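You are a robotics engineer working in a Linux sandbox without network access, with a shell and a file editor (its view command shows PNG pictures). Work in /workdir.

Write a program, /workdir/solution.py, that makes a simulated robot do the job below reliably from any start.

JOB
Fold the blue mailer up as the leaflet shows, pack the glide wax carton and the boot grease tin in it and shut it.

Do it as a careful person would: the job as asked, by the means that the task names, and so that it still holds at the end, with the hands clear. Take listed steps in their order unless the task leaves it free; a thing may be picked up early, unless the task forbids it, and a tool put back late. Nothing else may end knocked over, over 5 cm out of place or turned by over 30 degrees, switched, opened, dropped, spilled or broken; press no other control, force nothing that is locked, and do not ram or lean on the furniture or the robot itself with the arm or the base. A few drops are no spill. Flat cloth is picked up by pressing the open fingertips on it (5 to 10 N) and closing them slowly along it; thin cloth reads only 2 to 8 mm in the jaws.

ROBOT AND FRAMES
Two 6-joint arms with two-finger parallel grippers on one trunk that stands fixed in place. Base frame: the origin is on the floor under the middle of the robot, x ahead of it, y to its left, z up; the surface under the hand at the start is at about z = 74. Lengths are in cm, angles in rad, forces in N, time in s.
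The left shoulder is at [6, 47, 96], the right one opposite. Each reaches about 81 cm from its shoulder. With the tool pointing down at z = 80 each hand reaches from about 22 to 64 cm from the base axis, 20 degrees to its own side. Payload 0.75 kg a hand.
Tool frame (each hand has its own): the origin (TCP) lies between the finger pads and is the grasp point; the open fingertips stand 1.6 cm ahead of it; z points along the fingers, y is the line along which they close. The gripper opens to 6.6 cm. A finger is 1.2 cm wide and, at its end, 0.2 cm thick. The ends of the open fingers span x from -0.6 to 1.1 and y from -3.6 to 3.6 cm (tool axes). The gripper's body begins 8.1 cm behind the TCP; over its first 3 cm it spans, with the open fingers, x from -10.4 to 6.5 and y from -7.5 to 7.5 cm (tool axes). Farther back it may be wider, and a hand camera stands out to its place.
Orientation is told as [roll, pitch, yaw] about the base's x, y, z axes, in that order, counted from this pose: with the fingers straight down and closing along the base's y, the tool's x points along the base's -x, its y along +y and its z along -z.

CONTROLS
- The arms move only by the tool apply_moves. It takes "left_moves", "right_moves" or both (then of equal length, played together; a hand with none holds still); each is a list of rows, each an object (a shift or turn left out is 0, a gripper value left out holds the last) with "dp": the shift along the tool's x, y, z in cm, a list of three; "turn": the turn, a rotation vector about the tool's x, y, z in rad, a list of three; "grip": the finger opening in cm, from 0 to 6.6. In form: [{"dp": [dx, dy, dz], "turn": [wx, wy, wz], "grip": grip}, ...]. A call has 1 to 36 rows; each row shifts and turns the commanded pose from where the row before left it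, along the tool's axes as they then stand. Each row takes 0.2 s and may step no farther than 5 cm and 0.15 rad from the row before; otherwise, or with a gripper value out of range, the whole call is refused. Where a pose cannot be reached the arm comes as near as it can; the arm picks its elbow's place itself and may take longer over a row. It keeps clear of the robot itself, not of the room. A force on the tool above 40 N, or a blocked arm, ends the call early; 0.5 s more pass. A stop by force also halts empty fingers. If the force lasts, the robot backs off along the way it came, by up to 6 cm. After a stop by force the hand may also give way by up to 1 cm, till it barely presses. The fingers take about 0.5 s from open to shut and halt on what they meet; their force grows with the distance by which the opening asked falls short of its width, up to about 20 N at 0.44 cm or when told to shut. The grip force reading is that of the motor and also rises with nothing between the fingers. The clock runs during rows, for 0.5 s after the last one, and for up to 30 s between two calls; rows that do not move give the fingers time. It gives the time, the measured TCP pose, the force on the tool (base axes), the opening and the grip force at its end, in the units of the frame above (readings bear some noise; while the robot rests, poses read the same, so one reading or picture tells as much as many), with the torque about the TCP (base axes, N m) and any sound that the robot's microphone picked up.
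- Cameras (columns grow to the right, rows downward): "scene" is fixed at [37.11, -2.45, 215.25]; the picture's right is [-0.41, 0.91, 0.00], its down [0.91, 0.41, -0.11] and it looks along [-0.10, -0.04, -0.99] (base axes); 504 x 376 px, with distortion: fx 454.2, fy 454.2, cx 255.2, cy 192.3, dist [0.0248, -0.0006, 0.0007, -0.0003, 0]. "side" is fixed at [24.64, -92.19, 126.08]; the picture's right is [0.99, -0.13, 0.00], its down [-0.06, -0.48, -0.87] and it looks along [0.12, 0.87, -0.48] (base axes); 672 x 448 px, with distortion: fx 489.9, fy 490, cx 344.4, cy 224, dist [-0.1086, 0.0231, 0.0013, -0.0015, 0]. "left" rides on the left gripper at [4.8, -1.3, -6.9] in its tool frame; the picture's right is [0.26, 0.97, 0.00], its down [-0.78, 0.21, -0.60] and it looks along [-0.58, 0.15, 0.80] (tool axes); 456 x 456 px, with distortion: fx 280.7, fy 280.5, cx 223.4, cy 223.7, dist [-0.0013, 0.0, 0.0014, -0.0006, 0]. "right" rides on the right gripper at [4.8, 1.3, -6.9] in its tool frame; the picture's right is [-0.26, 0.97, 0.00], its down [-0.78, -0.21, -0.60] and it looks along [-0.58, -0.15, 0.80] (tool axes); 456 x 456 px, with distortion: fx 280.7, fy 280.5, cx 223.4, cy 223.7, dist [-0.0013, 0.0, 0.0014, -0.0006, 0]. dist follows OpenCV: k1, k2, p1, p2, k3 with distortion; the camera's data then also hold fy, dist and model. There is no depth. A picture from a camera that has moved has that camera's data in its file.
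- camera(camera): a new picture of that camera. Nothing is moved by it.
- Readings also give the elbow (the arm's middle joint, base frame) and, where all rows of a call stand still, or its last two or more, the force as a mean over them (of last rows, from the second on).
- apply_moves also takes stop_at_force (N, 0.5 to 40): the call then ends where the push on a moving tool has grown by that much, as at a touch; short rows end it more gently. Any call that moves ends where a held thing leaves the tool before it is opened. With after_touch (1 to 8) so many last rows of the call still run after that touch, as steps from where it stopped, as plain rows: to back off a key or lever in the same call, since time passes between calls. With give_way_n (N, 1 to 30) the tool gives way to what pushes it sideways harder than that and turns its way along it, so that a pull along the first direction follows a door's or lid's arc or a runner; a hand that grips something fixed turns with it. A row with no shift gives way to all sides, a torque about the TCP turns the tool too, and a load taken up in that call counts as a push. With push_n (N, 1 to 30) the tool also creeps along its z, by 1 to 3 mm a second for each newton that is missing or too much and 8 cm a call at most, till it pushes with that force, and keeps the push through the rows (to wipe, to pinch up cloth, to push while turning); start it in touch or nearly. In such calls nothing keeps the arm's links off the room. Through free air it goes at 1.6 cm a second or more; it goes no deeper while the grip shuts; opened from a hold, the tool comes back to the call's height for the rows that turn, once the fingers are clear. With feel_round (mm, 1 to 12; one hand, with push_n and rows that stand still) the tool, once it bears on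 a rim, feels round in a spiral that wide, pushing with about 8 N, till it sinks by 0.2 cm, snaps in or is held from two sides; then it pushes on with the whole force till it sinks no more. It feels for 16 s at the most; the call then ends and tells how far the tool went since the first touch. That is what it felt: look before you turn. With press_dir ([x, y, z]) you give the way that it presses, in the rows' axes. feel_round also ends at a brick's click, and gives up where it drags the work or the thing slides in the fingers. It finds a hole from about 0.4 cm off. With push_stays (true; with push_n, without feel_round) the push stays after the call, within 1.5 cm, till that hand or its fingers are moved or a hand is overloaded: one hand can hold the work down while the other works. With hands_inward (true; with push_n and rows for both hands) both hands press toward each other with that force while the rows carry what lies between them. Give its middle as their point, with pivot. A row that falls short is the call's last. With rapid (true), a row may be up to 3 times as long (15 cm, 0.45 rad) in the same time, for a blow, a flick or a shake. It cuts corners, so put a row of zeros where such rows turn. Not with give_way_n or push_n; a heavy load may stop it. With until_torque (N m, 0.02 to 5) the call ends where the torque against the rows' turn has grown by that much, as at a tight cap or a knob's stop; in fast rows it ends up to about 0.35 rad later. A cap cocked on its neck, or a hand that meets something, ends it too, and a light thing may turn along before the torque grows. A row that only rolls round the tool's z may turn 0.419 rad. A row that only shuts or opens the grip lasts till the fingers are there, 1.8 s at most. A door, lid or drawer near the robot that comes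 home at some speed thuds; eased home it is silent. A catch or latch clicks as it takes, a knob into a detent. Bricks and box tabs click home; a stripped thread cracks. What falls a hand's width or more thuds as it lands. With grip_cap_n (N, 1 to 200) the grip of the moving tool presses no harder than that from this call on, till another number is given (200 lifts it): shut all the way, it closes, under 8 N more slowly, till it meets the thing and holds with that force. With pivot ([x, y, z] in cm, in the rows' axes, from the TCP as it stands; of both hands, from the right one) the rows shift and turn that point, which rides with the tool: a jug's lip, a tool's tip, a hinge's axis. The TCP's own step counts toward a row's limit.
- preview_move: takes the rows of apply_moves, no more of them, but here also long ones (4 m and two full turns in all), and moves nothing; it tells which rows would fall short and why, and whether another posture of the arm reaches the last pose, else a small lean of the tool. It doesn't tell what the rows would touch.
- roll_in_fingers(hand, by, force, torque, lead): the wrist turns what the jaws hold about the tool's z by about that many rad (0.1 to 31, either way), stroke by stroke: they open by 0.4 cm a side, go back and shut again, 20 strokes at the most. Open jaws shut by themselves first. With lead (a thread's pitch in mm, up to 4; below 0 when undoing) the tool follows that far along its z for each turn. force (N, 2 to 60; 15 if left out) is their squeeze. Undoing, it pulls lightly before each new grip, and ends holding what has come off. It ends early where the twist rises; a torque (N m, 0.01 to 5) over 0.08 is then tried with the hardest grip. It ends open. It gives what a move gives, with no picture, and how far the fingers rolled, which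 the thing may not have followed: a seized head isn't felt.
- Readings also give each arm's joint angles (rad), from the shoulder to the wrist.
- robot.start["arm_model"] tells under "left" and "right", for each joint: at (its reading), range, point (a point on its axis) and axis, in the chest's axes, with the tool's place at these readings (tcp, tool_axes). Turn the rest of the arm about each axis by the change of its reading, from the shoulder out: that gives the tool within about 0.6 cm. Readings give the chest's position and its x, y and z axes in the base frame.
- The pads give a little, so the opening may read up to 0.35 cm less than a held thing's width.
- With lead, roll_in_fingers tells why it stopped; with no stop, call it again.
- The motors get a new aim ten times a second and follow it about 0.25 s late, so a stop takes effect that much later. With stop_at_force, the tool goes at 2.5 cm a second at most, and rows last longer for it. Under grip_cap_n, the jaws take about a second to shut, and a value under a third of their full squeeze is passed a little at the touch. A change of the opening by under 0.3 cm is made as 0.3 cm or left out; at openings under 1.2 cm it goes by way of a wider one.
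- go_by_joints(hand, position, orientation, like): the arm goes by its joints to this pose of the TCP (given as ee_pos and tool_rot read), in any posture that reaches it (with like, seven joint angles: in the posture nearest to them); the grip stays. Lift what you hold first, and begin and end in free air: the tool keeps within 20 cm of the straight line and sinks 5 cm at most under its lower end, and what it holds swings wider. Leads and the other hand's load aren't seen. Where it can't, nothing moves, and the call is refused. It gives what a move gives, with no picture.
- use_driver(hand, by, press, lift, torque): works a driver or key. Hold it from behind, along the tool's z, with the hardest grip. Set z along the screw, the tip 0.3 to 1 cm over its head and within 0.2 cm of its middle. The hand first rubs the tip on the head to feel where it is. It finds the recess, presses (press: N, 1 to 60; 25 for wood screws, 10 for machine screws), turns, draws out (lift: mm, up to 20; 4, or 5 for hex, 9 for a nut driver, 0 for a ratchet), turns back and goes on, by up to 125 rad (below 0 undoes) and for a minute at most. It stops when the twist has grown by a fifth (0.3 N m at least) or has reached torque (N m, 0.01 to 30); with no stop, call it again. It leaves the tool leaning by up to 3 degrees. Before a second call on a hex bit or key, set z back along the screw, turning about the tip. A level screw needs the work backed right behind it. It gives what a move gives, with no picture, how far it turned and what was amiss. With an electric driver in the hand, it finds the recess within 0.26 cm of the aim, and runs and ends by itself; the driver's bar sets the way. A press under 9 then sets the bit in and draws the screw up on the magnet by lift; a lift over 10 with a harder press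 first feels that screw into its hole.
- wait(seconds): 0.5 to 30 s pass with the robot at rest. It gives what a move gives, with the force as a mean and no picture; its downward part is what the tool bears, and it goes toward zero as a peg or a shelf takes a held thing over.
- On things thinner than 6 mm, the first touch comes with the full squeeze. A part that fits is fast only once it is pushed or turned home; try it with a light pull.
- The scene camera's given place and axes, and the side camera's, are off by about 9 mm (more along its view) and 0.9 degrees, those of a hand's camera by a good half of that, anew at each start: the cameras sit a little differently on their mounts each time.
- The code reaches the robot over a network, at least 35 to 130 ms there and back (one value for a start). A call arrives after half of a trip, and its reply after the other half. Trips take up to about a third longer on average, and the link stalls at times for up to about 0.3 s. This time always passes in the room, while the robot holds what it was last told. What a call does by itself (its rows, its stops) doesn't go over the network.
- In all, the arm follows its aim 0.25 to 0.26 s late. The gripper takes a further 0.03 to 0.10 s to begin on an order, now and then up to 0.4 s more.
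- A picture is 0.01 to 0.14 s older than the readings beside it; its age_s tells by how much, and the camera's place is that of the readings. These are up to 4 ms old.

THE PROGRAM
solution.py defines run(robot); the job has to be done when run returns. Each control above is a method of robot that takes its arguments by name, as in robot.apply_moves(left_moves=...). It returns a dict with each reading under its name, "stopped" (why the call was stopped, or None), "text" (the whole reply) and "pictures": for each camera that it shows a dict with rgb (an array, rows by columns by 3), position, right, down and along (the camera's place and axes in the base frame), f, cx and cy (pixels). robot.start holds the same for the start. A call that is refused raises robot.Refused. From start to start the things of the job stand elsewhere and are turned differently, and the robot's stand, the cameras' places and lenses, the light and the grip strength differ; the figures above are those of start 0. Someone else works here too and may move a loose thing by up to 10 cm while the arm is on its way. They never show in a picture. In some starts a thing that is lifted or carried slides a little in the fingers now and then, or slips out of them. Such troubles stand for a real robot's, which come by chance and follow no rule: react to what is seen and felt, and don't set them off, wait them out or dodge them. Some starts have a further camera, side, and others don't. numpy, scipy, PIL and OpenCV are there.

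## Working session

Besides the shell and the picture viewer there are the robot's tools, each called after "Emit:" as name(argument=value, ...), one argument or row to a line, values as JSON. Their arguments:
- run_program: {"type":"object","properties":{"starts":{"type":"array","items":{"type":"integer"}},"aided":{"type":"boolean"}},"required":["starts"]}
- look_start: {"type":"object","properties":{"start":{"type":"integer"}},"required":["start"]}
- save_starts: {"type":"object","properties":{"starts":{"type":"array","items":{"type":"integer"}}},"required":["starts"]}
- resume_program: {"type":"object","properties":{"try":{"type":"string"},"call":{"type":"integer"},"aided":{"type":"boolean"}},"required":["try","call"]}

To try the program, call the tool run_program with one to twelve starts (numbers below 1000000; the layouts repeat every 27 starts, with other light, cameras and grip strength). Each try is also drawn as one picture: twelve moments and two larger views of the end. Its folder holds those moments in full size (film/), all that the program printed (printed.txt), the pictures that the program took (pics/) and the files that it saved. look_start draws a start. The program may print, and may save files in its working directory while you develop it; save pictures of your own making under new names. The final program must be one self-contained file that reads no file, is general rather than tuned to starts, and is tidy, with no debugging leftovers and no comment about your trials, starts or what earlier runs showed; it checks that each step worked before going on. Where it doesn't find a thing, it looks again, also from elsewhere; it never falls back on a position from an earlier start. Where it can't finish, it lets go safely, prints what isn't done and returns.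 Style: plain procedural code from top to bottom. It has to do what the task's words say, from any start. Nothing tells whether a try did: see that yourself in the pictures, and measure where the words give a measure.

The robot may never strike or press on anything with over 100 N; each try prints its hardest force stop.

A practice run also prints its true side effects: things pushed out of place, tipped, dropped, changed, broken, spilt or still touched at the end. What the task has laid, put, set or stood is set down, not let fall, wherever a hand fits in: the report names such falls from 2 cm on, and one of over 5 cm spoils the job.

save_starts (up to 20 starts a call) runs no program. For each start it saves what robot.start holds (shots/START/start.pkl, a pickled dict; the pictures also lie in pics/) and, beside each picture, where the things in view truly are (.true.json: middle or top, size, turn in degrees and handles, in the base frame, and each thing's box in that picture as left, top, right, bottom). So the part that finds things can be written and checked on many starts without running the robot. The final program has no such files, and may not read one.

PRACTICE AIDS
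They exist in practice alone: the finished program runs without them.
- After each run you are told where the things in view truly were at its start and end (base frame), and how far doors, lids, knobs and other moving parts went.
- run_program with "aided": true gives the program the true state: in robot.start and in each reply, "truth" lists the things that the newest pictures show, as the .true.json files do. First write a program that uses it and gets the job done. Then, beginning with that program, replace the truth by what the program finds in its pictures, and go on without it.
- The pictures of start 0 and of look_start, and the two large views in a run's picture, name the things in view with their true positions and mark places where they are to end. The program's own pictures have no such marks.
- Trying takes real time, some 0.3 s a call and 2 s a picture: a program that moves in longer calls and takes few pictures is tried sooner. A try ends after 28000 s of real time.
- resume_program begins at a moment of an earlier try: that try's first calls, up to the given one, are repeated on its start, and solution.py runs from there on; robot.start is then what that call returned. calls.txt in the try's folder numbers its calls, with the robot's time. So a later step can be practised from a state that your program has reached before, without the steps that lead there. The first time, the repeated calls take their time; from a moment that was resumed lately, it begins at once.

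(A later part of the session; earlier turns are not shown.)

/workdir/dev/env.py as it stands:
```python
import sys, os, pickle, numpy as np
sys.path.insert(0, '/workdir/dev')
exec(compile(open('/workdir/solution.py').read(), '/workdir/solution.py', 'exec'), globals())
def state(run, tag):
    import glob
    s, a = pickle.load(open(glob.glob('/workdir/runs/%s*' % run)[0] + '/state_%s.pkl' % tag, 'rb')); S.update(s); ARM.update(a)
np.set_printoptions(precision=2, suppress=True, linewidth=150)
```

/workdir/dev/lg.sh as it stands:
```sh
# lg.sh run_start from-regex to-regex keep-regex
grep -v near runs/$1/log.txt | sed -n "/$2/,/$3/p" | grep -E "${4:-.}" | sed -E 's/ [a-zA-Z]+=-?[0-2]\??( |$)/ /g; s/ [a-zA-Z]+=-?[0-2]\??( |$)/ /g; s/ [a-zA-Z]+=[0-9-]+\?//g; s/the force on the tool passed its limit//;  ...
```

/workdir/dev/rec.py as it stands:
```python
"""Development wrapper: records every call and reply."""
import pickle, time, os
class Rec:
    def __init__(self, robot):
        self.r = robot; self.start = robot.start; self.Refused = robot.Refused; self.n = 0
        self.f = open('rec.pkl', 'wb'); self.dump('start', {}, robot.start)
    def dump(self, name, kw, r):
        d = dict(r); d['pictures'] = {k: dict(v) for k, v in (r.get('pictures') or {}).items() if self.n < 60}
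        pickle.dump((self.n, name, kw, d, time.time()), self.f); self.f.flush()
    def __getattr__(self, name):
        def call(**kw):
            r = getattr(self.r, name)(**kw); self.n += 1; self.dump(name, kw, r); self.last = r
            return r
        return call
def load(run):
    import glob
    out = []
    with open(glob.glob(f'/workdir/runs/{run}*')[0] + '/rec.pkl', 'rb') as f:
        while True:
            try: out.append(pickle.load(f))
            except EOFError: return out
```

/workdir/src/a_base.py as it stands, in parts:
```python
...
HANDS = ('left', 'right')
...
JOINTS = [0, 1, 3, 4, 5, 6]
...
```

```bash
cd /workdir && cat src/b_cal.py src/d_see.py
```

```text
# ---------------------------------------------------------------- cameras

def ramp(x, zero, one):
    return np.clip((x - zero) / (one - zero), 0, 1)


def colours(rgb):
    """A picture's brightness and hues, balanced by the table's wood, and where it shows blue card and wood."""
    rgb = rgb.astype(np.float32)
    r, g, b = np.log(cv2.GaussianBlur(rgb, (0, 0), 0.6) + 6).transpose(2, 0, 1)
    bright, blue, green = (r + g + b) / 3, b - r, g - (r + b) / 2
    table = (bright > 4.4) & (np.abs(blue + 0.42) < 0.27) & (np.abs(green - 0.06) < 0.1)
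    if table.sum() > 500:
        blue, green = blue - np.median(blue[table]) - 0.44, green - np.median(green[table]) + 0.06
    return dict(rgb=rgb, bright=bright, blue=blue, green=green, card=ramp(blue, 0.22, 0.42),
                wood=ramp(blue, -0.14, -0.28) * ramp(bright, 3.5, 3.9))


def view_of(pic, place, axes):
    """A camera: its picture, lens, place and axes (right, down, along as columns)."""
    return dict(colours(pic['rgb']), f=np.array([pic['f'], pic.get('fy', pic['f'])]),
                centre=np.array([pic['cx'], pic['cy']]), dist=np.array(pic.get('dist', np.zeros(5)), float),
                at=np.array(place, float), axes=np.array(axes, float))


def hand_camera(h, q, cal=None):
    k = ARM[h]['cal'] if cal is None else cal
    p, R = true_chain(h, q, k)[:2]
    return p + R @ (ARM[h]['cam_at'] + k[12:15]), R @ turn(k[15:18]) @ ARM[h]['cam_axes']


def look(name):
    pic = S['robot'].camera(camera=name)['pictures'][name]
    if name in HANDS:
        view = view_of(pic, *hand_camera(name, joints(name)))
    else:
        view = view_of(pic, pic['position'], np.array([pic['right'], pic['down'], pic['along']]).T)
        view = shifted(view, S.get(name, np.zeros(6)))
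    view.update(name=name, q={h: joints(h) for h in HANDS}, grip={h: S['now'][h + '_opening'] for h in HANDS})
    return view


def shifted(view, x):
    return dict(view, at=view['at'] + x[:3], axes=turn(x[3:6]) @ view['axes'])


def project(view, points):
    c = (np.asarray(points, float) - view['at']) @ view['axes']
    z = np.maximum(c[..., 2], 1e-3)
    x, y = np.clip(c[..., 0] / z, -1.6, 1.6), np.clip(c[..., 1] / z, -1.6, 1.6)
    k1, k2, p1, p2, _ = view['dist']
    r2 = x * x + y * y
    d = 1 + k1 * r2 + k2 * r2 * r2
    return np.stack([x * d + 2 * p1 * x * y + p2 * (r2 + 2 * x * x),
                     y * d + p1 * (r2 + 2 * y * y) + 2 * p2 * x * y], -1) * view['f'] + view['centre']


def sample(image, uv, outside=np.nan):
    return map_coordinates(image, [uv[..., 1], uv[..., 0]], order=1, cval=outside)


def normals(view, points, along, outward):
    """Pixels of edge points and the unit vectors that point out of the edge there."""
    uv = project(view, points)
    t = project(view, points + 0.02 * along) - uv
    n = np.stack([t[:, 1], -t[:, 0]], 1) / (np.linalg.norm(t, axis=1)[:, None] + 1e-9)
    return uv, n * np.sign(((project(view, points + 0.02 * outward) - uv) * n).sum(1))[:, None]


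def robust_step(residual, x, spread, scale, weight=0.25):
    """One Gauss-Newton step with a prior of zero; gives the new x and the data's information matrix."""
    r = residual(x)
    J = np.stack([(residual(x + e) - r) / 1e-4 for e in np.eye(len(x)) * 1e-4], 1)
    w = weight / (scale ** 2 + r ** 2)
    info = J.T @ (J * w[:, None])
    return x - np.linalg.solve(info + np.diag(spread ** -2.0), J.T @ (w * r) + x / spread ** 2), info


HALF = [(-11.95, 1.0), (-11.95, 9.0), (-11.65, 9.0), (-11.65, 11.9), (-10.3, 14.2), (-6.4, 14.2), (-5.7, 14.2), (-5.7, 15.63), (-5.4, 15.63), (-5.15, 22.45), (5.15, 22.45), (5.4, 15.63), (5.7, 15.63), (5.7, 14.2), (6.4, 14.2), (10.3, 14.2), (11.65, 11.9), (11.65, 9.0), (11.94, 9.0), (12.1, 8.2), (12.6, 9.8), (13.8, 11.2), (15.3, 12.4), (17.0, 13.55), (20.4, 13.55), (22.2, 8.2), (22.9, 8.2), (22.9, 7.7), (26.5, 7.7), (27.9, 7.1), (28.5, 5.7)]


def flat_outline():
    corners = np.array(HALF + [(u, -v) for u, v in HALF[::-1]])
    points, along = [], []
    for a, b in zip(corners[:-1], corners[1:]):
        length = np.linalg.norm(b - a)
        for s in np.arange(0.3, length - 0.25, 0.35) if length > 0.9 else []:
            points.append([*(a + (b - a) * s / length), 0.3])
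            along.append([*((b - a) / length), 0])
    return np.array(points), np.array(along)


def fit_flat(view, place, widths=(20, 20, 12, 8, 5, 3, 3), tilt=0.08):
    """How the camera must be shifted and turned to see the flat blank at place; with its information."""
    points, along = flat_outline()
    Rz = turn([0, 0, place[2]])
    points, along = points @ Rz.T + [place[0], place[1], TABLE], along @ Rz.T
    blue = np.exp(view['bright']) * 2 * np.sinh(view['blue'] / 2)
    x = np.zeros(6)
    for width in widths:
        uv, n = normals(shifted(view, x), points, along, np.cross(EZ, along))
        steps = np.arange(-width - 4, width + 4.1, 0.5)
        line = uv[:, None] + n[:, None] * steps[None, :, None]
        B, G = sample(view['blue'], line), sample(blue, line)
        fall = np.where((B[:, :-16] > 0.35) & (np.minimum(B[:, 16:], B[:, 12:-4]) < -0.12), G[:, 7:-9] - G[:, 9:-7], -1)
        fall = np.nan_to_num(fall, nan=-1)
        k, good = fall.argmax(1), fall.max(1) > 5
        if good.sum() < 30:
            return x, np.zeros((6, 6)), 9.0, 0
        near = np.take_along_axis(G, k[:, None] + np.arange(1, 15), 1)[good]
        found = steps[k[good] + 1] + 0.5 * (np.clip(near / near[:, :1], 0, 1).sum(1) - 0.5)
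        target = uv[good] + n[good] * found[:, None]

        def residual(x):
            return ((project(shifted(view, x), points[good]) - target) * n[good]).sum(1)
        for _ in range(3):
            x, info = robust_step(residual, x, np.r_[[1.0] * 3, [tilt] * 3], max(0.5, width / 6))
    return x, info, np.median(np.abs(residual(x))), int((np.abs(residual(x)) < 1).sum())


def finger_edges():
    """Points, directions and outward directions of the open fingers' edges, in tool axes."""
    out = []
    for s in (1, -1):
        for d in np.linspace(0.2, 3.2, 12):
            out.append([[-0.19 - 0.196 * d, s * 3.3, 1.64 - d], [-0.196, 0, -1], [-1, 0, 0]])
            out.append([[0.85 + 0.222 * d, s * (3.26 + 0.37 * d), 1.64 - d], [0.222, s * 0.37, -1], [1, s * 0.3, 0]])
        for x in np.linspace(-0.03, 0.69, 8):
            out.append([[x, s * 3.3, 1.64], [1, 0, 0], [0, 0, 1]])
    return np.array(out, float).transpose(1, 0, 2)


def fit_mount(h, views):
    """The hand camera's shift and turn on its mount, from where it sees its own open fingers."""
    light = np.percentile([v['rgb'].sum(-1) for v in views], 70, axis=0).astype(np.float32)
    view = dict(views[0], at=ARM[h]['cam_at'], axes=ARM[h]['cam_axes'])
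    points, along, outward = finger_edges()
    across = np.arange(-1.4, 1.41, 0.07)
    grid = np.array(np.meshgrid(across, across, np.arange(-2.7, 2.71, 0.18))).reshape(3, -1).T @ view['axes'].T
    soft = cv2.GaussianBlur(np.clip(light / np.median(light), 0.5, 0.75), (0, 0), 2)
    inner = sample(soft, project(view, (points - 0.12 * outward)[::2] - grid[:, None]), 0.6)
    outer = sample(soft, project(view, (points + 0.12 * outward)[::2] - grid[:, None]), 0.6)
    x = np.r_[grid[(outer - inner).mean(1).argmax()], 0, 0, 0]
    for width in (8, 5, 3, 2):
        uv, n = normals(shifted(view, x), points, along, outward)
        steps = np.arange(-width - 1, width + 1.1, 0.25)
        G = sample(light, uv[:, None] + n[:, None] * steps[None, :, None], 0)
        target = uv + n * steps[cv2.GaussianBlur(G[:, 8:] - G[:, :-8], (9, 1), 1.5).argmax(1) + 4][:, None]
        for _ in range(3):
            x, info = robust_step(lambda x: ((project(shifted(view, x), points) - target) * n).sum(1),
                                  x, CAL_SPREAD[12:18], max(0.4, width / 5))
    return x, info


def whitener(info, floor):
    """A matrix that scales a 6-vector's error to unit size, given its information and a least spread."""
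    cov = np.linalg.inv(info + np.diag([0.1] * 3 + [10.0] * 3)) + np.diag(np.square(floor))
    return np.linalg.cholesky(np.linalg.inv(cov)).T


def calibrate(sights, mounts, place):
    """Fit both arms and the blank's place to the camera poses seen against the blank; gives the place and the hands of the sights that agree."""
    n = len(CAL_SPREAD)
    spread = np.r_[CAL_SPREAD, CAL_SPREAD, 2, 2, 0.1]

    def residual(x):
        out = []
        for h, q, at, axes, scale in sights:
            p, R = hand_camera(h, q, x[HANDS.index(h) * n:][:n])
            Rz = turn([0, 0, place[2] + x[-1]])
            origin = np.array([place[0] + x[-3], place[1] + x[-2], TABLE])
            out.append(scale @ np.r_[Rz.T @ (p - origin) - at, turn_of(Rz.T @ R @ axes.T)])
        for h, (mount, scale) in mounts.items():
            out.append(scale @ (x[HANDS.index(h) * n:][12:18] - mount))
        return np.concatenate(out)
    x = np.r_[ARM['left']['cal'], ARM['right']['cal'], 0, 0, 0]
    for scale in (30, 10, 4, 3):
        x, _ = robust_step(residual, x, spread, scale, scale ** 2)
    ARM['left']['cal'], ARM['right']['cal'] = x[:n], x[n:2 * n]
    errors = np.linalg.norm(residual(x).reshape(-1, 6), axis=1); log('errors', rr(errors, 0))
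    return np.array(place) + x[-3:], [sight[0] for sight, error in zip(sights, errors) if error < 6]


def sight_of(h, view, place):
    """The hand camera's pose in the blank's frame, or None if the blank was not seen well."""
    place = search_place([view], search_place([view], place, FLAT, (8, 0.3), 2), FLAT, (2, 0.1), 1)
    x, info, error, count = fit_flat(view, place)
    if error > 0.6 or count < 70:
        return None
    seen, Rz = shifted(view, x), turn([0, 0, place[2]])
    B = np.kron(np.eye(2), Rz)
    return (h, view['q'][h], Rz.T @ (seen['at'] - [place[0], place[1], TABLE]), Rz.T @ seen['axes'],
            whitener(B.T @ info @ B, [0.05] * 3 + [0.002] * 3))


# ---------------------------------------------------------------- seeing the mailer

def panel_edges():
    """Points on the panels' outlines with their panel's number and direction, and each panel's half planes."""
    number, points, along = [], [], []
    bounds = np.tile([0.0, 0, -1], (len(PANELS), 8, 1))
    for i, (name, panel) in enumerate(PANELS.items()):
        corners = np.array(panel[3], float)
        for j, (a, b) in enumerate(zip(corners, np.roll(corners, -1, 0))):
            way = unit(b - a)
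            bounds[i, j] = -way[1], way[0], way[1] * a[0] - way[0] * a[1]
            n = 0 if 'top' in name else int(np.linalg.norm(b - a) / 0.5)
            for k in range(n):
                number.append(i)
                points.append([*(a + (b - a) * (k + 0.5) / n), 0])
                along.append([*way, 0])
    return np.array(number), np.array(points), np.array(along), bounds


EDGE_OF, EDGE_AT, EDGE_ALONG, BOUNDS = panel_edges()


def placed(place, angles):
    """All panels' turns and shifts in the base frame."""
    R, t = map(np.array, zip(*panel_poses(angles).values()))
    Rz = turn([0, 0, place[2]])
    return Rz @ R, t @ Rz.T + [place[0], place[1], TABLE]


def crossings(eye, points, R, t):
    """How far along the ray from the eye to each point (1 is at the point) it meets each panel; inf if not."""
    e = np.einsum('pji,pj->pi', R, eye - t)[:, None]
    d = (points - eye) @ R
    far = (CARD / 2 - e[..., 2]) / (d[..., 2] + 1e-9)
    hit = e + far[..., None] * d
    inside = (hit[..., :2] @ BOUNDS[..., :2].transpose(0, 2, 1) + BOUNDS[:, None, :, 2]).max(-1) < 0
    return np.where(inside & (far > 0), far, np.inf)


def visible_edges(view, R, t):
    """The edge points that a camera can see: their panels, flat and true places, directions, and which lie against the room."""
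    A = R[EDGE_OF]
    facing = ((view['at'] - t[EDGE_OF] - np.einsum('nij,nj->ni', A, EDGE_AT)) * A[:, :, 2]).sum(1)
    flat = EDGE_AT + np.outer(facing > 0, EZ * CARD)
    points = np.einsum('nij,nj->ni', A, flat) + t[EDGE_OF]
    along = np.einsum('nij,nj->ni', A, EDGE_ALONG)
    outward = np.cross(A[:, :, 2], along)
    distance = np.linalg.norm(points - view['at'], axis=1)
    others = np.arange(len(R))[:, None] != EDGE_OF
    middle = points + A[:, :, 2] * (CARD / 2 - flat[:, 2:])
    before = np.where(others, crossings(view['at'], points - 0.35 * outward, R, t), np.inf).min(0)
    beyond = np.where(others, crossings(view['at'], middle + 0.45 * outward, R, t), np.inf)
    level = np.abs((R[beyond.argmin(0), :, 2] * A[:, :, 2]).sum(1)) > 0.95
    gap = (beyond.min(0) - 1) * distance * np.abs(facing) / distance
    keep = (before > 1) & (np.abs(facing) > 0.1 * distance) & ~(level & (np.abs(gap) < 0.4)) & (gap > -0.6)
    return dict(panel=EDGE_OF[keep], flat=flat[keep], points=points[keep], along=along[keep], outward=outward[keep],
                free=np.isinf(gap[keep]))


def match_edges(view, edges, width):
    """Look for each edge up to width pixels to either side: its pixel, its normal, how well it shows, and how badly."""
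    uv, n = normals(view, edges['points'], edges['along'], edges['outward'])
    steps = np.arange(-width - 4, width + 4.1, 0.5)
    line = uv[:, None] + n[:, None] * steps[None, :, None]
    bright, blue, card, wood = (sample(view[key], line, 0) for key in ('bright', 'blue', 'card', 'wood'))
    within, at, ahead, clear = slice(3, -13), slice(6, -10), slice(10, -6), slice(15, -1)
    change = np.abs(bright[:, ahead] - bright[:, at]) + np.maximum(0, blue[:, at] - blue[:, ahead])
    room = np.maximum(wood, ramp(bright, 4.3, 4.6) * (1 - card) * (view['name'] in HANDS))
    past = np.where(edges['free'][:, None], room[:, clear], np.maximum(card, wood)[:, clear])
    strength = change * card[:, within] * past
    peak = np.pad((strength[:, 1:-1] >= strength[:, :-2]) & (strength[:, 1:-1] > strength[:, 2:]), ((0, 0), (1, 1)))
    good = peak * np.minimum(1, strength / 0.25)
    k = (good * np.exp(-(steps[8:-8] / width) ** 2) + 0.05 * peak * strength).argmax(1)
    rows = np.arange(len(k))
    trio = change[rows[:, None], np.clip(k[:, None] + [-1, 0, 1], 0, change.shape[1] - 1)]
    found = steps[8 + k] + np.clip(0.25 * (trio[:, 2] - trio[:, 0]) / (np.abs(2 * trio[:, 1] - trio[:, 0] - trio[:, 2]) + 1e-3), -0.5, 0.5)
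    inner, outer = len(steps) // 2 - 7, len(steps) // 2 + 7
    wrong = wood[:, inner] + card[:, outer] * edges['free'] + 0.4 * card[:, inner] * card[:, outer] * ~edges['free']
    return uv + n * found[:, None], n, good[rows, k], wrong * (1 - good[rows, k])


def agreement(views, place, angles):
    """How many edge points are seen where the model has them, and how many are missed."""
    R, t = placed(place, angles)
    return np.sum([np.sum(match_edges(view, visible_edges(view, R, t), 2)[2:], axis=1) for view in views], axis=0)


def search_place(views, place, angles, span, step):
    """The place on a grid about the given one at which the mailer's outline best parts blue card from wood."""
    R, t = placed([0, 0, 0], angles)
    xs, yaws = np.arange(-span[0], span[0] + 0.01, step), np.arange(-span[1], span[1] + 0.001, step / 18)
    shifts = np.array([[x, y, 0] for x in xs for y in xs])
    score = -0.3 * (shifts ** 2).sum(1) / span[0] ** 2 - 0.3 * yaws[:, None] ** 2 / span[1] ** 2
    for view in views:
        Rz = turn([0, 0, place[2]])
        edges = visible_edges(dict(at=Rz.T @ (view['at'] - [place[0], place[1], 0])), R, t)
        points, outward = (edges[key][edges['free']][::3] for key in ('points', 'outward'))
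        evidence = cv2.GaussianBlur(view['card'] - view['wood'], (0, 0), 3 if view['name'] in HANDS else 1)
        for i, yaw in enumerate(place[2] + yaws):
            for side in (-1, 1):
                at = (points + side * (0.3 + 0.6 * step) * outward) @ turn([0, 0, yaw]).T + [place[0], place[1], 0]
                score[i] -= side * sample(evidence, project(view, at + shifts[:, None]), 0).sum(1)
    i, j = np.unravel_index(score.argmax(), score.shape)
    return place + np.r_[shifts[j, :2], yaws[i]]


def refine(views, place, angles, spreads, widths):
    """Fit the mailer's place and the angles in spreads to the edges in the views."""
    names = list(spreads)

    def model(x):
        return place + x[:3], dict(angles, **{name: angles[name] + d for name, d in zip(names, x[3:])})
    x = np.zeros(3 + len(names))
    for width in widths:
        matches = []
        for view in views:
            edges = visible_edges(view, *placed(*model(x)))
            target, n, good, _ = match_edges(view, edges, width if view['name'] in HANDS else max(2, width // 2))
            matches.append((view, *(a[good > 0.3] for a in (edges['panel'], edges['flat'], target, n))))

        def residual(x):
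            R, t = placed(*model(x))
            return np.concatenate([((project(view, np.einsum('nij,nj->ni', R[i], flat) + t[i]) - target) * n).sum(1)
                                   for view, i, flat, target, n in matches])
        for _ in range(2):
            x, _ = robust_step(residual, x, np.r_[2, 2, 0.15, list(spreads.values())], max(0.8, width / 4), 0.15)
    return model(x)


def fit_mailer(views, place, angles, loose, span):
    """The mailer's place and angles, of which those in loose may be far from what is expected."""
    spreads = {name: 12 if name in loose else 3 if abs(angles[name]) > 5 else 0.7
               for name in list(PANELS)[1:] if name not in S['fixed']}
    tilts = dict(rock=8, heel=8, lift=1.5) if 'rock' in loose else dict(rock=0.7, heel=1.5, lift=0.2)
    angles = dict(angles, **{name: loose.get(name, 0) for name in tilts})
    if span[0] > 4:
        place = search_place(views, place, angles, span, 2)
    place = search_place(views, place, angles, (3, 0.2), 1)
    coarse = {name: spread for name, spread in spreads.items() if spread > 1}
    place, angles = refine(views, place, angles, {**coarse, **tilts}, (24, 16, 10, 6, 4)[0 if 'rock' in loose else 1:])
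    for name in loose:
        if name in PANELS:
            tried = np.arange(-3, 125, 3.0)
            score = [agreement(views, place, dict(angles, **{name: a})) @ [1, -1] - abs(a - loose[name]) / 15 for a in tried]
            angles[name] = tried[np.argmax(score)]
    return refine(views, place, angles, {**spreads, **tilts}, (6, 4, 3, 2))
```

```bash
cd /workdir && cat dev/dev.py dev/aided.py dev/exp_full.py dev/exp_resume.py dev/final.py dev/fake.py dev/batch.py mk.sh
```

```text
# ------------------------------------------------ development only
import sys, pickle, os
sys.path.insert(0, '/workdir/dev')
from rec import Rec
def log(*a):
    with open('log.txt', 'a') as f: print(S['robot'].n, ' '.join(map(str, a)).replace(', ', ',').replace('.0,', ',').replace('.0]', ']'), file=f)
def rr(a, n=2): return np.round(a, n).tolist()
SHORT = {'front wall': 'F', 'back wall': 'B', 'lid': 'L', 'tuck flap': 'T', 'blue mailer': 'M'}
TR = {}; QUIET = set()
def truth():
    r = getattr(S['robot'], 'last', None) if 'last' in S['robot'].__dict__ else S['robot'].start
    for t in r.get('truth') or []:
        n = t['name'].replace('blue mailer ', '')
        TR[SHORT.get(n) or ''.join(w[0] for w in n.split())] = dict(t, n=S['robot'].n)
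    return TR
def angles():
    T = truth()
    if not T: return ''
    m = T['M']
    return 'M%s,%d%s ' % (m['centre'][:2], m['yaw'] + 90, ',t%d' % m['tilt'] if m['tilt'] else '') + ' '.join('%s=%d%s' % (n, round(t['now']), '' if t['n'] == S['robot'].n else '?') for n, t in sorted(T.items()) if abs(t.get('now', 0)) > 0.9 and n not in QUIET)
def true_place():
    T = truth(); m = T['M']; a = np.radians(m['yaw'] + 90)
    if 'low' in T and 'row' in T and T['low']['n'] == T['row']['n'] == m['n']:
        d = np.array(T['low']['pivot']) - T['row']['pivot']; a = 0.6 * (np.arctan2(d[1], d[0]) - np.pi / 2) + 0.4 * a
    return np.array([m['centre'][0], m['centre'][1], a])
def save(tag):
    pickle.dump(({k: v for k, v in S.items() if k not in ('robot', 'now')}, ARM), open('state_%s.pkl' % tag, 'wb')); log('SAVED', tag, 't', round(S['now']['t']))
def restore(robot, run, tag):
    import glob
    s, a = pickle.load(open(glob.glob('/workdir/runs/%s*' % run)[0] + '/state_%s.pkl' % tag, 'rb'))
    S.update(s); ARM.update(a); S.update(robot=robot, now=robot.start)
    if 'fixed' not in S:
        S['fixed'] = set(); fix_angles(dict(front=90, back=90))
        for h in HANDS: fix_angles({h + ' outer': 90, h + ' top': 81, h + ' inner': 98, h + ' front ear': 90, h + ' back ear': 90})
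def B(p):
    x, y, a = S['place']
    return turn([0, 0, -a]) @ (np.array(p) - [x, y, TABLE])
def tip(h, s=0):
    return np.array([0.3, s * S['now'][h + '_opening'] / 2, 1.64])
def snap(*names):
    names = names or ('side', 'right', 'scene')
    for n in names or ('side',):
        S['robot'].camera(camera=n)
def retruth():
    S['place'] = true_place() + S['gauge']
def sh(tag, h, s=0):
    p, R = pose(h); g, G = goal_pose(h); pt = tip(h, s)
    log(tag, rr(B(p + R @ pt)), 'e', rr(p + R @ pt - g - G @ pt, 1), 'F', rr(S['now'][h + '_ft_force'], 0), S['now'][h + '_opening'], angles(), S['now']['stopped'] or '')
NAMES = {'R': 'rock', 'F': 'front', 'B': 'back', 'L': 'lid', 'T': 'flap'}
for h_ in HANDS: NAMES.update({h_[0] + k: h_ + ' ' + n for k, n in dict(fe='front ear', be='back ear', lw='wing', ow='outer', wt='top', iw='inner').items()})
def begin(robot, run, tag):
    robot = Rec(robot); restore(robot, run, tag); snap('scene'); truth()
    return robot
FAKE = bool(os.environ.get('FAKE'))
def assume(**k):
    if FAKE: S['angles'].update({NAMES[n]: v for n, v in k.items()})
from shape import gripper
from scipy.spatial import cKDTree
def _poly_dist(P, poly):
    a = np.array(poly, float); d = np.roll(a, -1, 0) - a
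    rel = P[:, None, :2] - a; t = np.clip((rel * d).sum(-1) / (d * d).sum(-1), 0, 1)
    e = np.linalg.norm(rel - t[..., None] * d, axis=-1).min(1)
    cr = d[:, 0] * rel[..., 1] - d[:, 1] * rel[..., 0]; ins = (cr <= 1e-9).all(1) | (cr >= -1e-9).all(1)
    z = P[:, 2] - 0.15; r = (np.hypot(np.where(ins, 0, e), z) - 0.15).min()
    if ins.any() and z[ins].max() > 0 > z[ins].min(): r = min(r, -min(z[ins].max(), -z[ins].min(), e[ins].max()) - 0.15)
    return r
def _cloud(h, q, g):
    p, R = true_chain(h, q)[:2]
    p = p + EZ * max(0, 74.15 - min((p + R @ [0.3, k * g / 2, 1.64])[2] for k in (-1, 1)))
    return {k: P @ R.T + p for k, P in gripper(round(float(g), 1), h).items()}
def gaps(qs, fingers=False):
    out = {}; poses = panel_poses(S.get('angles', {})); cl = {h: _cloud(h, *qs[h]) for h in HANDS}
    for h in HANDS:
        for k, P in cl[h].items():
            if k[0] == 'f' and not fingers: continue
            Q = (P - to_world([0, 0, 0])) @ blank_axes()
            for n, (A, t) in poses.items():
                if n != 'base' or S['angles'].get('rock'): out[h[0] + k + '/' + n] = _poly_dist((Q - t) @ A, PANELS[n][3])
            out[h[0] + k + '/table'] = Q[:, 2].min()
            out[h[0] + k + '/plate'] = np.linalg.norm(np.maximum(0, np.c_[P[:, 0] - 16.5, 4.3 - Q[:, 2], Q[:, 2] - 9.3]), axis=1).min() - 1
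    lab = {h: [k for k, P in cl[h].items() for _ in P] for h in HANDS}
    d, j = cKDTree(np.vstack(list(cl['left'].values()))).query(np.vstack(list(cl['right'].values()))); i = d.argmin()
    out['h:' + lab['left'][j[i]] + '/' + lab['right'][i]] = d[i] - 0.3
    return out
_play = play
def play(paths, rest=0, **options):
    if 'angles' in S and FAKE:
        n = max(len(p) for p in paths.values()); worst = {}
        for i in sorted(set(range(0, n, 3)) | {n - 1}):
            qs = {h: paths[h][min(i, len(paths[h]) - 1)] if h in paths else (joints(h), ARM[h]['grip']) for h in HANDS}
            for k, v in gaps(qs, bool(os.environ.get("FING"))).items():
                if (k[0] == 'h' or any(k[0] == h[0] for h in paths)) and v < worst.get(k, 0.7): worst[k] = v
        if worst: log('  near', ' '.join('%s=%.1f' % kv for kv in sorted(worst.items(), key=lambda kv: kv[1])[:3]))
        low = min(q[4] for p in paths.values() for q, g in p)
        if low < 0.25: log('  wrist', rr(low))
    ok = _play(paths, rest, **options)
    extra = [l[-90:] for l in S['now']['text'].split('\n') if 'reach' in l or 'sound' in l or 'heard' in l or 'click' in l]
    if not ok or extra: log('  STOP' if not ok else '  note', S['now']['stopped'], extra)
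    return ok
def mm(tag, h):
    R = blank_axes().T @ pose(h)[1]; sh(tag + ' t%.0f' % np.degrees(np.arctan2(R[0, 2], -R[2, 2])), h)

def fresh():
    take_reply(S['robot'].wait(seconds=0.5)); return truth()
def dump(kind, **k):
    if FAKE: return
    for v in k.get('views', []): v['rgb'] = v['rgb'].astype(np.uint8)
    with open('obs.pkl', 'ab') as f:
        pickle.dump(dict(k, kind=kind, n=S['robot'].n, S={a: b for a, b in S.items() if a not in ('robot', 'now')}, ARM=ARM, truth=dict(TR), now={a: b for a, b in S['now'].items() if a != 'pictures'}), f)

def fresh():
    return truth()
INV = {v: k for k, v in NAMES.items()}
def dump(kind, **k):
    if FAKE or 'robot' not in S: return
    os.makedirs('obs', exist_ok=True)
    k['views'] = [dict({a: b for a, b in v.items() if a not in ('bright', 'blue', 'green', 'card', 'wood')}, rgb=v['rgb'].astype(np.uint8)) for v in k['views']]
    if S['robot'].start.get('truth'): take_reply(S['robot'].wait(seconds=0.5)); truth()
    with open('obs/%04d.pkl' % S['robot'].n, 'wb') as f:
        pickle.dump(dict(k, kind=kind, n=S['robot'].n, S={a: b for a, b in S.items() if a not in ('robot', 'now')}, ARM=ARM, truth=dict(TR), now={a: b for a, b in S['now'].items() if a != 'pictures'}), f)
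    if kind == 'surveyed' and TR: S['gauge'] = S['place'] - true_place(); log('gauge', rr(S['gauge'], 3))
    if kind in ('see', 'find', 'inbox'): log(kind, k['h'][0], rr(k['at'], 1), round(k['area']), TR.get('gwc' if k['h'] == 'left' else 'bgt', {}).get('centre', ''))
def observed(h, views, angles_, expected, place, found, seen, missed):
    dump('observe', views=views, h=h, expected=expected, prior=angles_)
    say = ' '.join('%s=%.0f' % (INV.get(k, k), a) for k, a in found.items() if abs(a) > 1.5)
    if TR:
        d = place - true_place() - S['gauge']
        say = 'd=%.1f,%.1f,%.1f ' % (d[0], d[1], np.degrees(d[2])) + ' '.join('!%s=%.0f/%.0f' % (k, found[NAMES[k]], t['now']) for k, t in TR.items() if k in NAMES and t['n'] >= S['robot'].n - 1 and abs(found[NAMES[k]] - t['now']) > 3.5) + ' | ' + say
    log('obs', h[0], 'M%.1f,%.1f,%.0f' % (place[0], place[1], np.degrees(place[2])), 'ag=%d/%d' % (seen, missed), say)
if FAKE:
    def survey():
        S['place'] = true_place(); S['gauge'] = np.zeros(3); return True
    def observe(h, expected={}):
        S['angles'].update(expected); s = SIDE[h]
        lean = 10 if min(S['angles']['left top'], S['angles']['right top']) < 45 else 22
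        travel(h, (np.array([S['place'][0], S['place'][1] + s * 27, TABLE + 19]), about(EX, -s * lean) @ DOWN @ about(EZ, s * 90), OPEN))
    def find_thing(h):
        t = TR['gwc' if h == 'left' else 'bgt']
        return THINGS[h].get('at') or (np.array(t['centre'][:2]), np.radians((t['yaw'] + 90) % 180 - 90) if h == 'left' else 0.4)
    def see_thing(h, at): return find_thing(h)
    _put = put_down
    def put_down(h, at, yaw, z):
        THINGS[h]['at'] = np.array(at[:2]), yaw
        return _put(h, at, yaw, z)
    holds = lies_in_box = lambda h: True
    _sg = set_grip
    def set_grip(h, g, cap=200):
        _sg(h, g, cap); S['now'][h + '_opening'] = max(g, 0.5); S['clicks'] = 2; return max(g, 0.5)
def steps(first=0, last=99):
    for step, _ in STEPS[first:last]:
        log('==', step.__name__); step(); save(step.__name__)
def begin_auto(robot):
    import glob
    best = None
    for f in sorted(glob.glob('/workdir/runs/*/log.txt'))[-40:]:
        for l in open(f):
            w = l.split()
            if len(w) > 4 and w[1] == 'SAVED' and abs(int(w[4]) - robot.start['t']) < 4:
                a = pickle.load(open(f[:-7] + 'state_%s.pkl' % w[2], 'rb'))[1]
                d = sum(np.abs(a[h]['goal'] - np.array(robot.start[h + '_joint angles'])[JOINTS]).sum() for h in HANDS) + abs(int(w[4]) - robot.start['t']) * 0.01
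                if best is None or d < best[0]: best = d, f.split('/')[-2], w[2]
    begin(robot, best[1], best[2]); log('FROM', *best); return best[2]
def run(robot):
    set_up(Rec(robot)); truth()
    try: steps(0, int(os.environ.get("LAST", 99)))
    except Trouble as e: log('TROUBLE', e); print('TROUBLE', e); snap('side', 'scene'); clear_hands()
def run(robot):
    tag = begin_auto(robot)
    try: steps([f.__name__ for f, _ in STEPS].index(tag) + 1)
    except Trouble as e: log('TROUBLE', e); print('TROUBLE', e); snap('side', 'scene')
"""Builds the clean program from src/ (drops the development calls)."""
import glob, re, sys
out=[]
DEV=r'(sh|mm|snap|assume|log|save|dump|observed)\('
for f in sorted(glob.glob('/workdir/src/*.py')):
    for l in open(f).read().split('\n'):
        if re.match(r'\s*'+DEV,l): continue
        out.append(re.sub(r'; '+DEV+'.*','',l))
s=re.sub(r'\n{4,}','\n\n\n','\n'.join(out)).strip()+'\n'
s=re.sub(r'([^\n])\n{1,2}# -----',r'\1\n\n\n# -----',s)
open(sys.argv[1] if len(sys.argv)>1 else '/workdir/solution.py','w').write(s)
"""Kinematic stand-in: python3 dev/fake.py RUN CALL  (dry-runs solution.py from that recorded reply)"""
import sys, os, copy, pickle, numpy as np
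sys.path.insert(0, '/workdir/dev')
from rec import load
G = {}; os.environ['FAKE'] = '1'
exec(compile(open('/workdir/solution.py').read(), '/workdir/solution.py', 'exec'), G)
class Fake:
    class Refused(Exception): pass
    def __init__(s, start):
        s.start = start; s.now = dict(start); s.cmd = {}; s.q = {}; s.pics = dict(start.get('pictures') or {})
    def init(s):
        if not s.cmd:
            for h in G['HANDS']:
                s.q[h] = np.array(s.now[h + '_joint angles'])[G['JOINTS']]; s.cmd[h] = G['ARM'][h]['sent']
    def put(s, h):
        a = G['ARM'][h]; q = a['goal'].copy()
        p, R = G['true_chain'](h, q)[:2]; g = a['grip']
        low = min((p + R @ [0.3, k * g / 2, 1.64])[2] for k in (-1, 1))
        if low < 74.15: q = G['solve_arm'](h, p + [0, 0, 74.15 - low], R, q)[0]
        j = np.zeros(7); j[G['JOINTS']] = q; p, R = G['chain'](h, q)[:2]
        s.now = dict(s.now); s.now.update({h + '_joint angles': j.tolist(), h + '_ee_pos': p.tolist(), h + '_opening': g, 'stopped': None,
            h + '_tool_rot': G['Rotation'].from_matrix(R @ G['DOWN']).as_euler('xyz').tolist()})
    def apply_moves(s, **kw):
        for h in G['HANDS']:
            if h + '_moves' in kw: s.put(h)
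        return s.now
    def go_by_joints(s, hand, **kw): s.put(hand); return s.now
    def wait(s, **kw): return s.now
    def camera(s, camera): return dict(s.now, pictures=s.pics)
if __name__ == '__main__':
    import glob, json
    r = {}
    if sys.argv[1] == 'start':
        r = pickle.load(open('/workdir/shots/%s/start.pkl' % sys.argv[2], 'rb')); T = {}
        for f in glob.glob('/workdir/shots/%s/pics/*.true.json' % sys.argv[2]):
            j = json.load(open(f)); T.update({t['name']: t for t in (j if isinstance(j, list) else j['things'])})
        r['truth'] = list(T.values()); rec = []
    else: rec = load(sys.argv[1])
    for x in rec:
        if x[0] <= int(sys.argv[2]): r.update({k: v for k, v in x[3].items() if v is not None and not (isinstance(v, (list, dict)) and not v)}, stopped=None)
    d = '/tmp/fake%s' % sys.argv[2]; os.makedirs(d, exist_ok=True); os.chdir(d); open('log.txt', 'w')
    try: G['run'](Fake(r))
    finally: print(''.join(l for l in open('log.txt') if len(sys.argv) > 3 or 'near' in l or 'wrist' in l or 'SAVED' in l or '==' in l or 'TROUBLE' in l))
    print('dry run ok')
import sys,glob,re
for d in sorted(glob.glob('/workdir/runs/%s_*'%sys.argv[1])):
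    L=open(d+'/log.txt').read().split('\n'); ev=[]; step=''
    cnt={}
    for l in L:
        w=l.split()
        if len(w)<2: continue
        if w[1]=='==': step=w[2]
        if w[1]=='SAVED' and w[2]=='right': step='lock_left'
        cnt[step,w[1]]=cnt.get((step,w[1]),0)+1
        if w[1]=='STOP': ev.append('%s STOP(%s)'%(w[0],' '.join(w[2:])[:38]))
        if w[1]=='TROUBLE': ev.append(l)
        if w[1]=='obs':
            m=re.search(r'ag=(\d+)/(\d+) d=(\S+),(\S+),(\S+)',l)
            if m:
                a,b,x,y,t=map(float,m.groups()); bad=[q for q in w if q[0]=='!' and abs(eval(q.split('=')[1].replace('/','-')))>7]
                if a<200 or b>0.3*a or max(abs(x),abs(y))>0.7 or abs(t)>2.5 or bad: ev.append('%s obs %d/%d d=%.1f,%.1f,%.0f %s'%(w[0],a,b,x,y,t,' '.join(bad)))
    keys=[('clear_table','picked'),('clear_table','dragged'),('raise_walls','ease'),('raise_walls','top'),('raise_walls','wall'),('fold_ears','ear'),('fold_ears','top'),('fold_ears','wall'),('lock_sides','rolled'),('lock_sides','low'),('lock_left','rolled'),('lock_left','low'),('pack_things','picked'),('fold_lid','twisted'),('fold_lid','folded'),('shut_mailer','press')]
    caps=['%d'%sum(v for (s,k),v in cnt.items() if s==st and k.startswith('press')) for st in ('lock_sides','lock_left')]
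    last=(['']+[l for l in L if ' obs ' in l])[-1]
    print(d.split('start')[1],' '.join('%s%d'%(k[:4],cnt.get((s,k),0)) for s,k in keys),'pr',*caps,'|',*re.findall(r' (L=\S+|T=\S+)',last))
    for e in ev: print('     ',e)
cat src/*.py dev/dev.py dev/aided.py dev/exp.py > solution.py
```

```bash
cd /workdir && ls runs | tail -14 && cat dev/calls.py && grep -n "SAVED\|==" runs/059_start77/log.txt && W=170 dev/lg.sh runs/059_start77 335 400
```

```text
058_start45
058_start51
059_start56
059_start60
059_start63
059_start68
059_start69
059_start71
059_start74
059_start75
059_start76
059_start77
059_start79
059_start80
# calls.py run first last : tool pose in the base frame and truth per call
exec(open('/workdir/dev/env.py').read())
from rec import load
R=load(sys.argv[1]); state(sys.argv[1],'get_ready'); names=sys.argv[4].split(',') if len(sys.argv)>4 else []
for n,name,kw,d,t in R[int(sys.argv[2]):int(sys.argv[3])+1]:
    if name!='apply_moves': continue
    S['now']=d; out='%d t%.0f'%(n,d['t'])
    for h in HANDS:
        if h+'_moves' in kw:
            p,A=pose(h); out+=' %s%d tip%s z%s g%.2f F%s'%(h[0],len(kw[h+'_moves']),rr(p+A@TIP,1),rr(A[:,2],2),d[h+'_opening'],rr(d[h+'_ft_force'],0))
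    for x in d.get('truth') or []:
        k=SHORT.get(x['name'].replace('blue mailer ','')) or ''.join(w[0] for w in x['name'].replace('blue mailer ','').split())
        if k in names: out+=' %s=%s'%(k,round(x['now']) if 'now' in x else '%s,%d,t%d'%(x['centre'],x['yaw'],x['tilt']))
    print(out.replace(', ',',').replace('.0,',','),(d['stopped'] or '')[:50])
1:0 == get_ready
6:53 SAVED get_ready t 93
7:53 == clear_table
28:152 SAVED clear_table t 253
29:152 == raise_walls
40:218 SAVED ear t 375
63:340 SAVED raise_walls t 592
64:340 == fold_ears
73:401 SAVED lbe t 737
79:445 SAVED fold_ears t 826
80:445 == lock_sidesgrep: runs/runs/059_start77/log.txt: No such file or directory
```

```bash
cd /workdir && cat dev/lg.sh; W=170 dev/lg.sh 059_start77 335 400; python3 dev/calls.py 059_start77 352 375 M,rfe,F
```

```text
# lg.sh run_start from-regex to-regex keep-regex
grep -v near runs/$1/log.txt | sed -n "/$2/,/$3/p" | grep -E "${4:-.}" | sed -E 's/ [a-zA-Z]+=-?[0-2]\??( |$)/ /g; s/ [a-zA-Z]+=-?[0-2]\??( |$)/ /g; s/ [a-zA-Z]+=[0-9-]+\?//g; s/the force on the tool passed its limit//; s/\(the readings.*//' | cut -c1-${W:-150}
352 t631 r16 tip[33.8,-27.4,91.1] z[-0.03,0.17,-0.98] g6.56 F[1,1,-7.0] M=[33.7,-0.7,74.2],-95,t0 F=85 rfe=93 
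356 t640 r34 tip[27.2,-8.4,85.5] z[0.08,0.33,-0.94] g2.96 F[-3,-5,2.0] M=[33.7,-0.7,74.2],-95,t0 F=85 rfe=93 
357 t641 r2 tip[27.4,-6.7,81.4] z[0.08,0.32,-0.94] g2.96 F[-5,-8,3.0] M=[33.7,-0.7,74.1],-95,t0 rfe=93 F=85 
358 t643 r5 tip[27.8,-4.9,76.7] z[0.07,0.32,-0.94] g2.96 F[-4,-7,5.0] M=[33.7,-0.7,74.1],-95,t0 rfe=93 F=85 
359 t644 r1 tip[27.5,-4.1,76.9] z[0.09,0.34,-0.94] g2.96 F[5,9,-5.0] M=[33.7,-0.7,74.2],-95,t0 rfe=93 F=85 
360 t645 r1 tip[27.4,-4.6,77.0] z[0.1,0.35,-0.93] g2.96 F[6,8,-6.0] M=[33.7,-0.7,74.1],-95,t0 rfe=93 F=85 
361 t645 r1 tip[26.8,-5.3,76.7] z[0.08,0.31,-0.95] g2.96 F[4,7,-8.0] M=[33.7,-0.7,74.2],-95,t0 rfe=88 F=85 
362 t646 r1 tip[27.2,-5.8,76.3] z[0.06,0.3,-0.95] g2.96 F[-2,-1,5.0] M=[33.7,-0.7,74.1],-95,t0 rfe=64 F=85 
363 t648 r3 tip[27.3,-5.9,76.2] z[0.06,0.31,-0.95] g0.24 F[0,0,6.0] M=[33.8,-0.7,74.1],-96,t0 rfe=36 F=85 
364 t649 r3 tip[27.3,-5.8,76.2] z[0.06,0.32,-0.94] g0.24 F[2,2,15.0] M=[33.8,-0.7,74.2],-96,t0 rfe=33 F=85 
365 t650 l2 tip[28.3,5.9,78.6] z[0.03,-0.24,-0.97] g0.24 F[2,-1,-10.0] M=[33.8,-0.7,74.2],-96,t0 rfe=30 F=86 
366 t652 l3 tip[28.4,5.7,79.1] z[0.04,-0.25,-0.97] g2.55 F[1,-2,-7.0] M=[33.8,-0.7,74.1],-96,t0 rfe=29 F=87 
367 t653 l2 tip[28.6,5.4,79.3] z[0.04,-0.26,-0.97] g2.55 F[-1,1,-5.0] M=[33.8,-0.7,74.1],-96,t0 rfe=28 F=87 
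368 t654 l5 tip[28.4,9,85.3] z[0.04,-0.25,-0.97] g2.55 F[6,-9,-2.0] M=[33.8,-0.7,74.1],-96,t0 rfe=28 F=87 
369 t656 l8 tip[33.4,26.5,91.2] z[-0.01,-0.18,-0.98] g6.56 F[8,-6,-2.0] M=[33.8,-0.7,74.1],-96,t0 rfe=28 F=87 
373 t661 l13 tip[26.8,17.5,85.4] z[-0.04,-0.37,-0.93] g0.00 F[0,-0,3.0] M=[33.8,-0.7,74.1],-96,t0 rfe=28 F=87 
374 t662 l2 tip[26.7,15.4,82.0] z[-0.04,-0.38,-0.93] g0.00 F[-5,5,3.0] M=[33.8,-0.7,74.1],-96,t0 rfe=27 F=87 
375 t664 l5 tip[26.6,13.6,77.1] z[-0.03,-0.38,-0.92] g0.00 F[-3,5,3.0] M=[33.8,-0.7,74.1],-96,t0 rfe=27 F=87 
```

```bash
cd /workdir && cat dev/env.py dev/rec.py && cat > dev/rub.py <<'EOF'
exec(open('/workdir/dev/env.py').read())
import glob
for d in sorted(glob.glob('/workdir/runs/059_*')):
    E={h:[] for h in HANDS}
    for f in sorted(glob.glob(d+'/obs/*.pkl')):
        k=pickle.load(open(f,'rb'))
        if k['kind'] not in ('observe','see','find'): continue
        h=k['h']; a=k['ARM'][h]
        if np.abs(a['trim']).max()>0.0001: t=a['trim']
        q=np.array(k['now'][h+'_joint angles'])[JOINTS]
        E[h].append(np.r_[(q-a['goal'])*1000,a['way'],a['trim']*1000])
    for h in HANDS:
        e=np.array(E[h]); out=''
        for j in range(6):
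            y=e[:,j]-e[:,12+j]; w=e[:,6+j]
            up=y[w>0.9]; dn=y[w<-0.9]
            out+=' | %5.1f %5.1f'%(np.median(up) if len(up) else np.nan,np.median(dn) if len(dn) else np.nan)
        print(d[-2:],h[0],len(e),out, ' trim',np.abs(e[:,12:]).mean(0).round(0))
EOF
python3 dev/rub.py
```

```text
import sys, os, pickle, numpy as np
sys.path.insert(0, '/workdir/dev')
exec(compile(open('/workdir/solution.py').read(), '/workdir/solution.py', 'exec'), globals())
def state(run, tag):
    import glob
    s, a = pickle.load(open(glob.glob('/workdir/runs/%s*' % run)[0] + '/state_%s.pkl' % tag, 'rb')); S.update(s); ARM.update(a)
np.set_printoptions(precision=2, suppress=True, linewidth=150)
"""Development wrapper: records every call and reply."""
import pickle, time, os
class Rec:
    def __init__(self, robot):
        self.r = robot; self.start = robot.start; self.Refused = robot.Refused; self.n = 0
        self.f = open('rec.pkl', 'wb'); self.dump('start', {}, robot.start)
    def dump(self, name, kw, r):
        d = dict(r); d['pictures'] = {k: dict(v) for k, v in (r.get('pictures') or {}).items() if self.n < 60}
        pickle.dump((self.n, name, kw, d, time.time()), self.f); self.f.flush()
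    def __getattr__(self, name):
        def call(**kw):
            r = getattr(self.r, name)(**kw); self.n += 1; self.dump(name, kw, r); self.last = r
            return r
        return call
def load(run):
    import glob
    out = []
    with open(glob.glob(f'/workdir/runs/{run}*')[0] + '/rec.pkl', 'rb') as f:
        while True:
            try: out.append(pickle.load(f))
            except EOFError: return out
56 l 4  |   4.6   7.3 |  -1.0   3.5 |  -0.8   1.6 |  -0.8   4.6 |  -3.8  -2.4 |   5.2   5.9  trim [0. 1. 1. 2. 0. 0.]
56 r 4  |  -4.2  -0.2 |  -1.7  -1.5 |   0.6   2.3 |   9.3   nan |  -5.2  10.8 |  -5.5 -10.4  trim [0. 1. 3. 2. 0. 0.]
60 l 22  |   8.2  -1.3 |  -3.7  -9.2 |   1.4  -3.6 |  30.4   1.7 |   0.9   0.9 |  -0.0 -18.7  trim [0. 1. 0. 2. 0. 2.]
60 r 19  |   3.6   2.5 |  -2.4   0.6 |   2.4   1.6 |   9.5  -0.6 |   1.2  -0.7 |  -4.7  -2.7  trim [0. 0. 0. 1. 1. 1.]
63 l 22  |  -0.1  -0.8 |   1.5  -0.2 |   3.1  -0.3 |   4.4   3.6 |  -2.6  -4.4 |  -1.4  -6.0  trim [0. 1. 1. 0. 0. 0.]
63 r 19  |   0.3  -1.2 |  -0.0  -4.4 |   3.2  -2.2 |   7.5   3.2 |   1.0  -5.4 |  -6.6  -6.7  trim [0. 0. 1. 1. 0. 0.]
68 l 22  |  -6.4  -6.3 |   2.2  -1.9 |   8.6   2.4 |  18.3   8.6 |  -8.7 -10.7 | -13.1 -20.8  trim [0. 1. 0. 1. 1. 0.]
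68 r 16  |  -2.9  -1.4 |   0.1  -1.2 |   4.8   4.4 |   4.2   7.4 |  -5.4  -7.0 |  -1.8 -11.1  trim [0. 0. 0. 0. 0. 0.]
69 l 22  |  -2.3  -1.1 |   5.8   4.9 |   3.8  -0.9 |   9.9   4.6 |  -2.3  -5.8 |  -7.6 -10.8  trim [0. 1. 0. 1. 0. 0.]
69 r 19  |   1.1   1.5 |  -2.3  -6.6 |   9.7   3.2 |   6.9   2.4 |  -2.6  -9.0 |  -0.2   2.8  trim [0. 0. 0. 1. 1. 0.]
71 l 22  |  -2.9  -2.7 |  -0.2   1.5 |  -0.4  -1.3 |  10.7   6.4 |   1.0  -3.3 |  -3.5 -10.6  trim [0. 0. 0. 1. 0. 0.]
71 r 19  |   3.4  -1.1 |  -3.4  -3.3 |   5.8   8.6 |   6.0  -2.3 |  -6.8  -7.1 |   3.9  -2.0  trim [0. 1. 0. 1. 0. 0.]
74 l 22  |  -4.8  -1.0 |   2.1  -5.1 |   5.9   0.2 |   8.5   6.8 |  -3.5  -2.3 |  -4.8  -9.0  trim [0. 0. 0. 1. 1. 0.]
74 r 20  |  -4.8  -3.8 |  -0.6  -2.0 |   7.6   5.2 |   4.9   7.6 |  -2.7  -3.5 |  -1.2  -6.7  trim [0. 0. 0. 1. 0. 0.]
75 l 22  |  -1.8  -0.9 |   1.0  -5.6 |   9.5   5.0 |  13.3   2.7 |  -2.7  -3.9 |  -1.3 -10.4  trim [0. 0. 0. 1. 1. 0.]
75 r 16  |  -4.0   0.6 |  -2.9  -4.0 |   3.0   2.3 |  11.4   4.9 |   0.6  -2.9 | -11.5  -3.4  trim [0. 0. 0. 0. 0. 0.]
76 l 22  |  -2.1  -1.8 |  -0.4  -0.8 |   6.4   1.6 |   7.4   3.3 |  -4.3  -7.7 |  -5.1 -11.4  trim [0. 1. 0. 1. 0. 0.]
76 r 19  |  -1.6  -3.7 |   0.0  -2.9 |   8.1   6.8 |   4.4   1.6 |  -4.5  -5.3 |  -4.8  -5.7  trim [0. 0. 0. 0. 0. 0.]
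77 l 13  |  -3.7   1.2 |  -0.1   2.3 |   6.3   0.4 |  12.4   9.6 |  -4.7  -6.5 |  -4.3  -5.8  trim [0. 1. 0. 1. 0. 0.]
77 r 17  |   1.3  -0.3 |   2.4   7.4 |  -4.4  -5.6 |   5.3   1.9 |   1.2   4.4 |   2.6  -2.2  trim [0. 0. 1. 0. 1. 0.]
79 l 27  |   4.3   2.0 |   1.5   1.0 |   5.7  -0.5 |   1.3  -3.6 |   0.4  -5.6 |   8.4   0.3  trim [0. 0. 0. 0. 0. 0.]
79 r 19  |   0.5   1.9 |   6.4   4.4 |   0.7  -3.1 |  -3.6  -4.5 |  -0.7  -1.6 |   5.4   2.2  trim [0. 1. 0. 1. 0. 0.]
80 l 2  |   5.7   nan |   0.3   nan |   nan   5.4 |   nan   2.9 |  -3.5   nan |   0.0   nan  trim [0. 0. 0. 0. 0. 0.]Traceback (most recent call last):
  File "/workdir/dev/rub.py", line 15, in <module>
    y=e[:,j]-e[:,12+j]; w=e[:,6+j]
      ~^^^^^
IndexError: too many indices for array: array is 1-dimensional, but 2 were indexed
```

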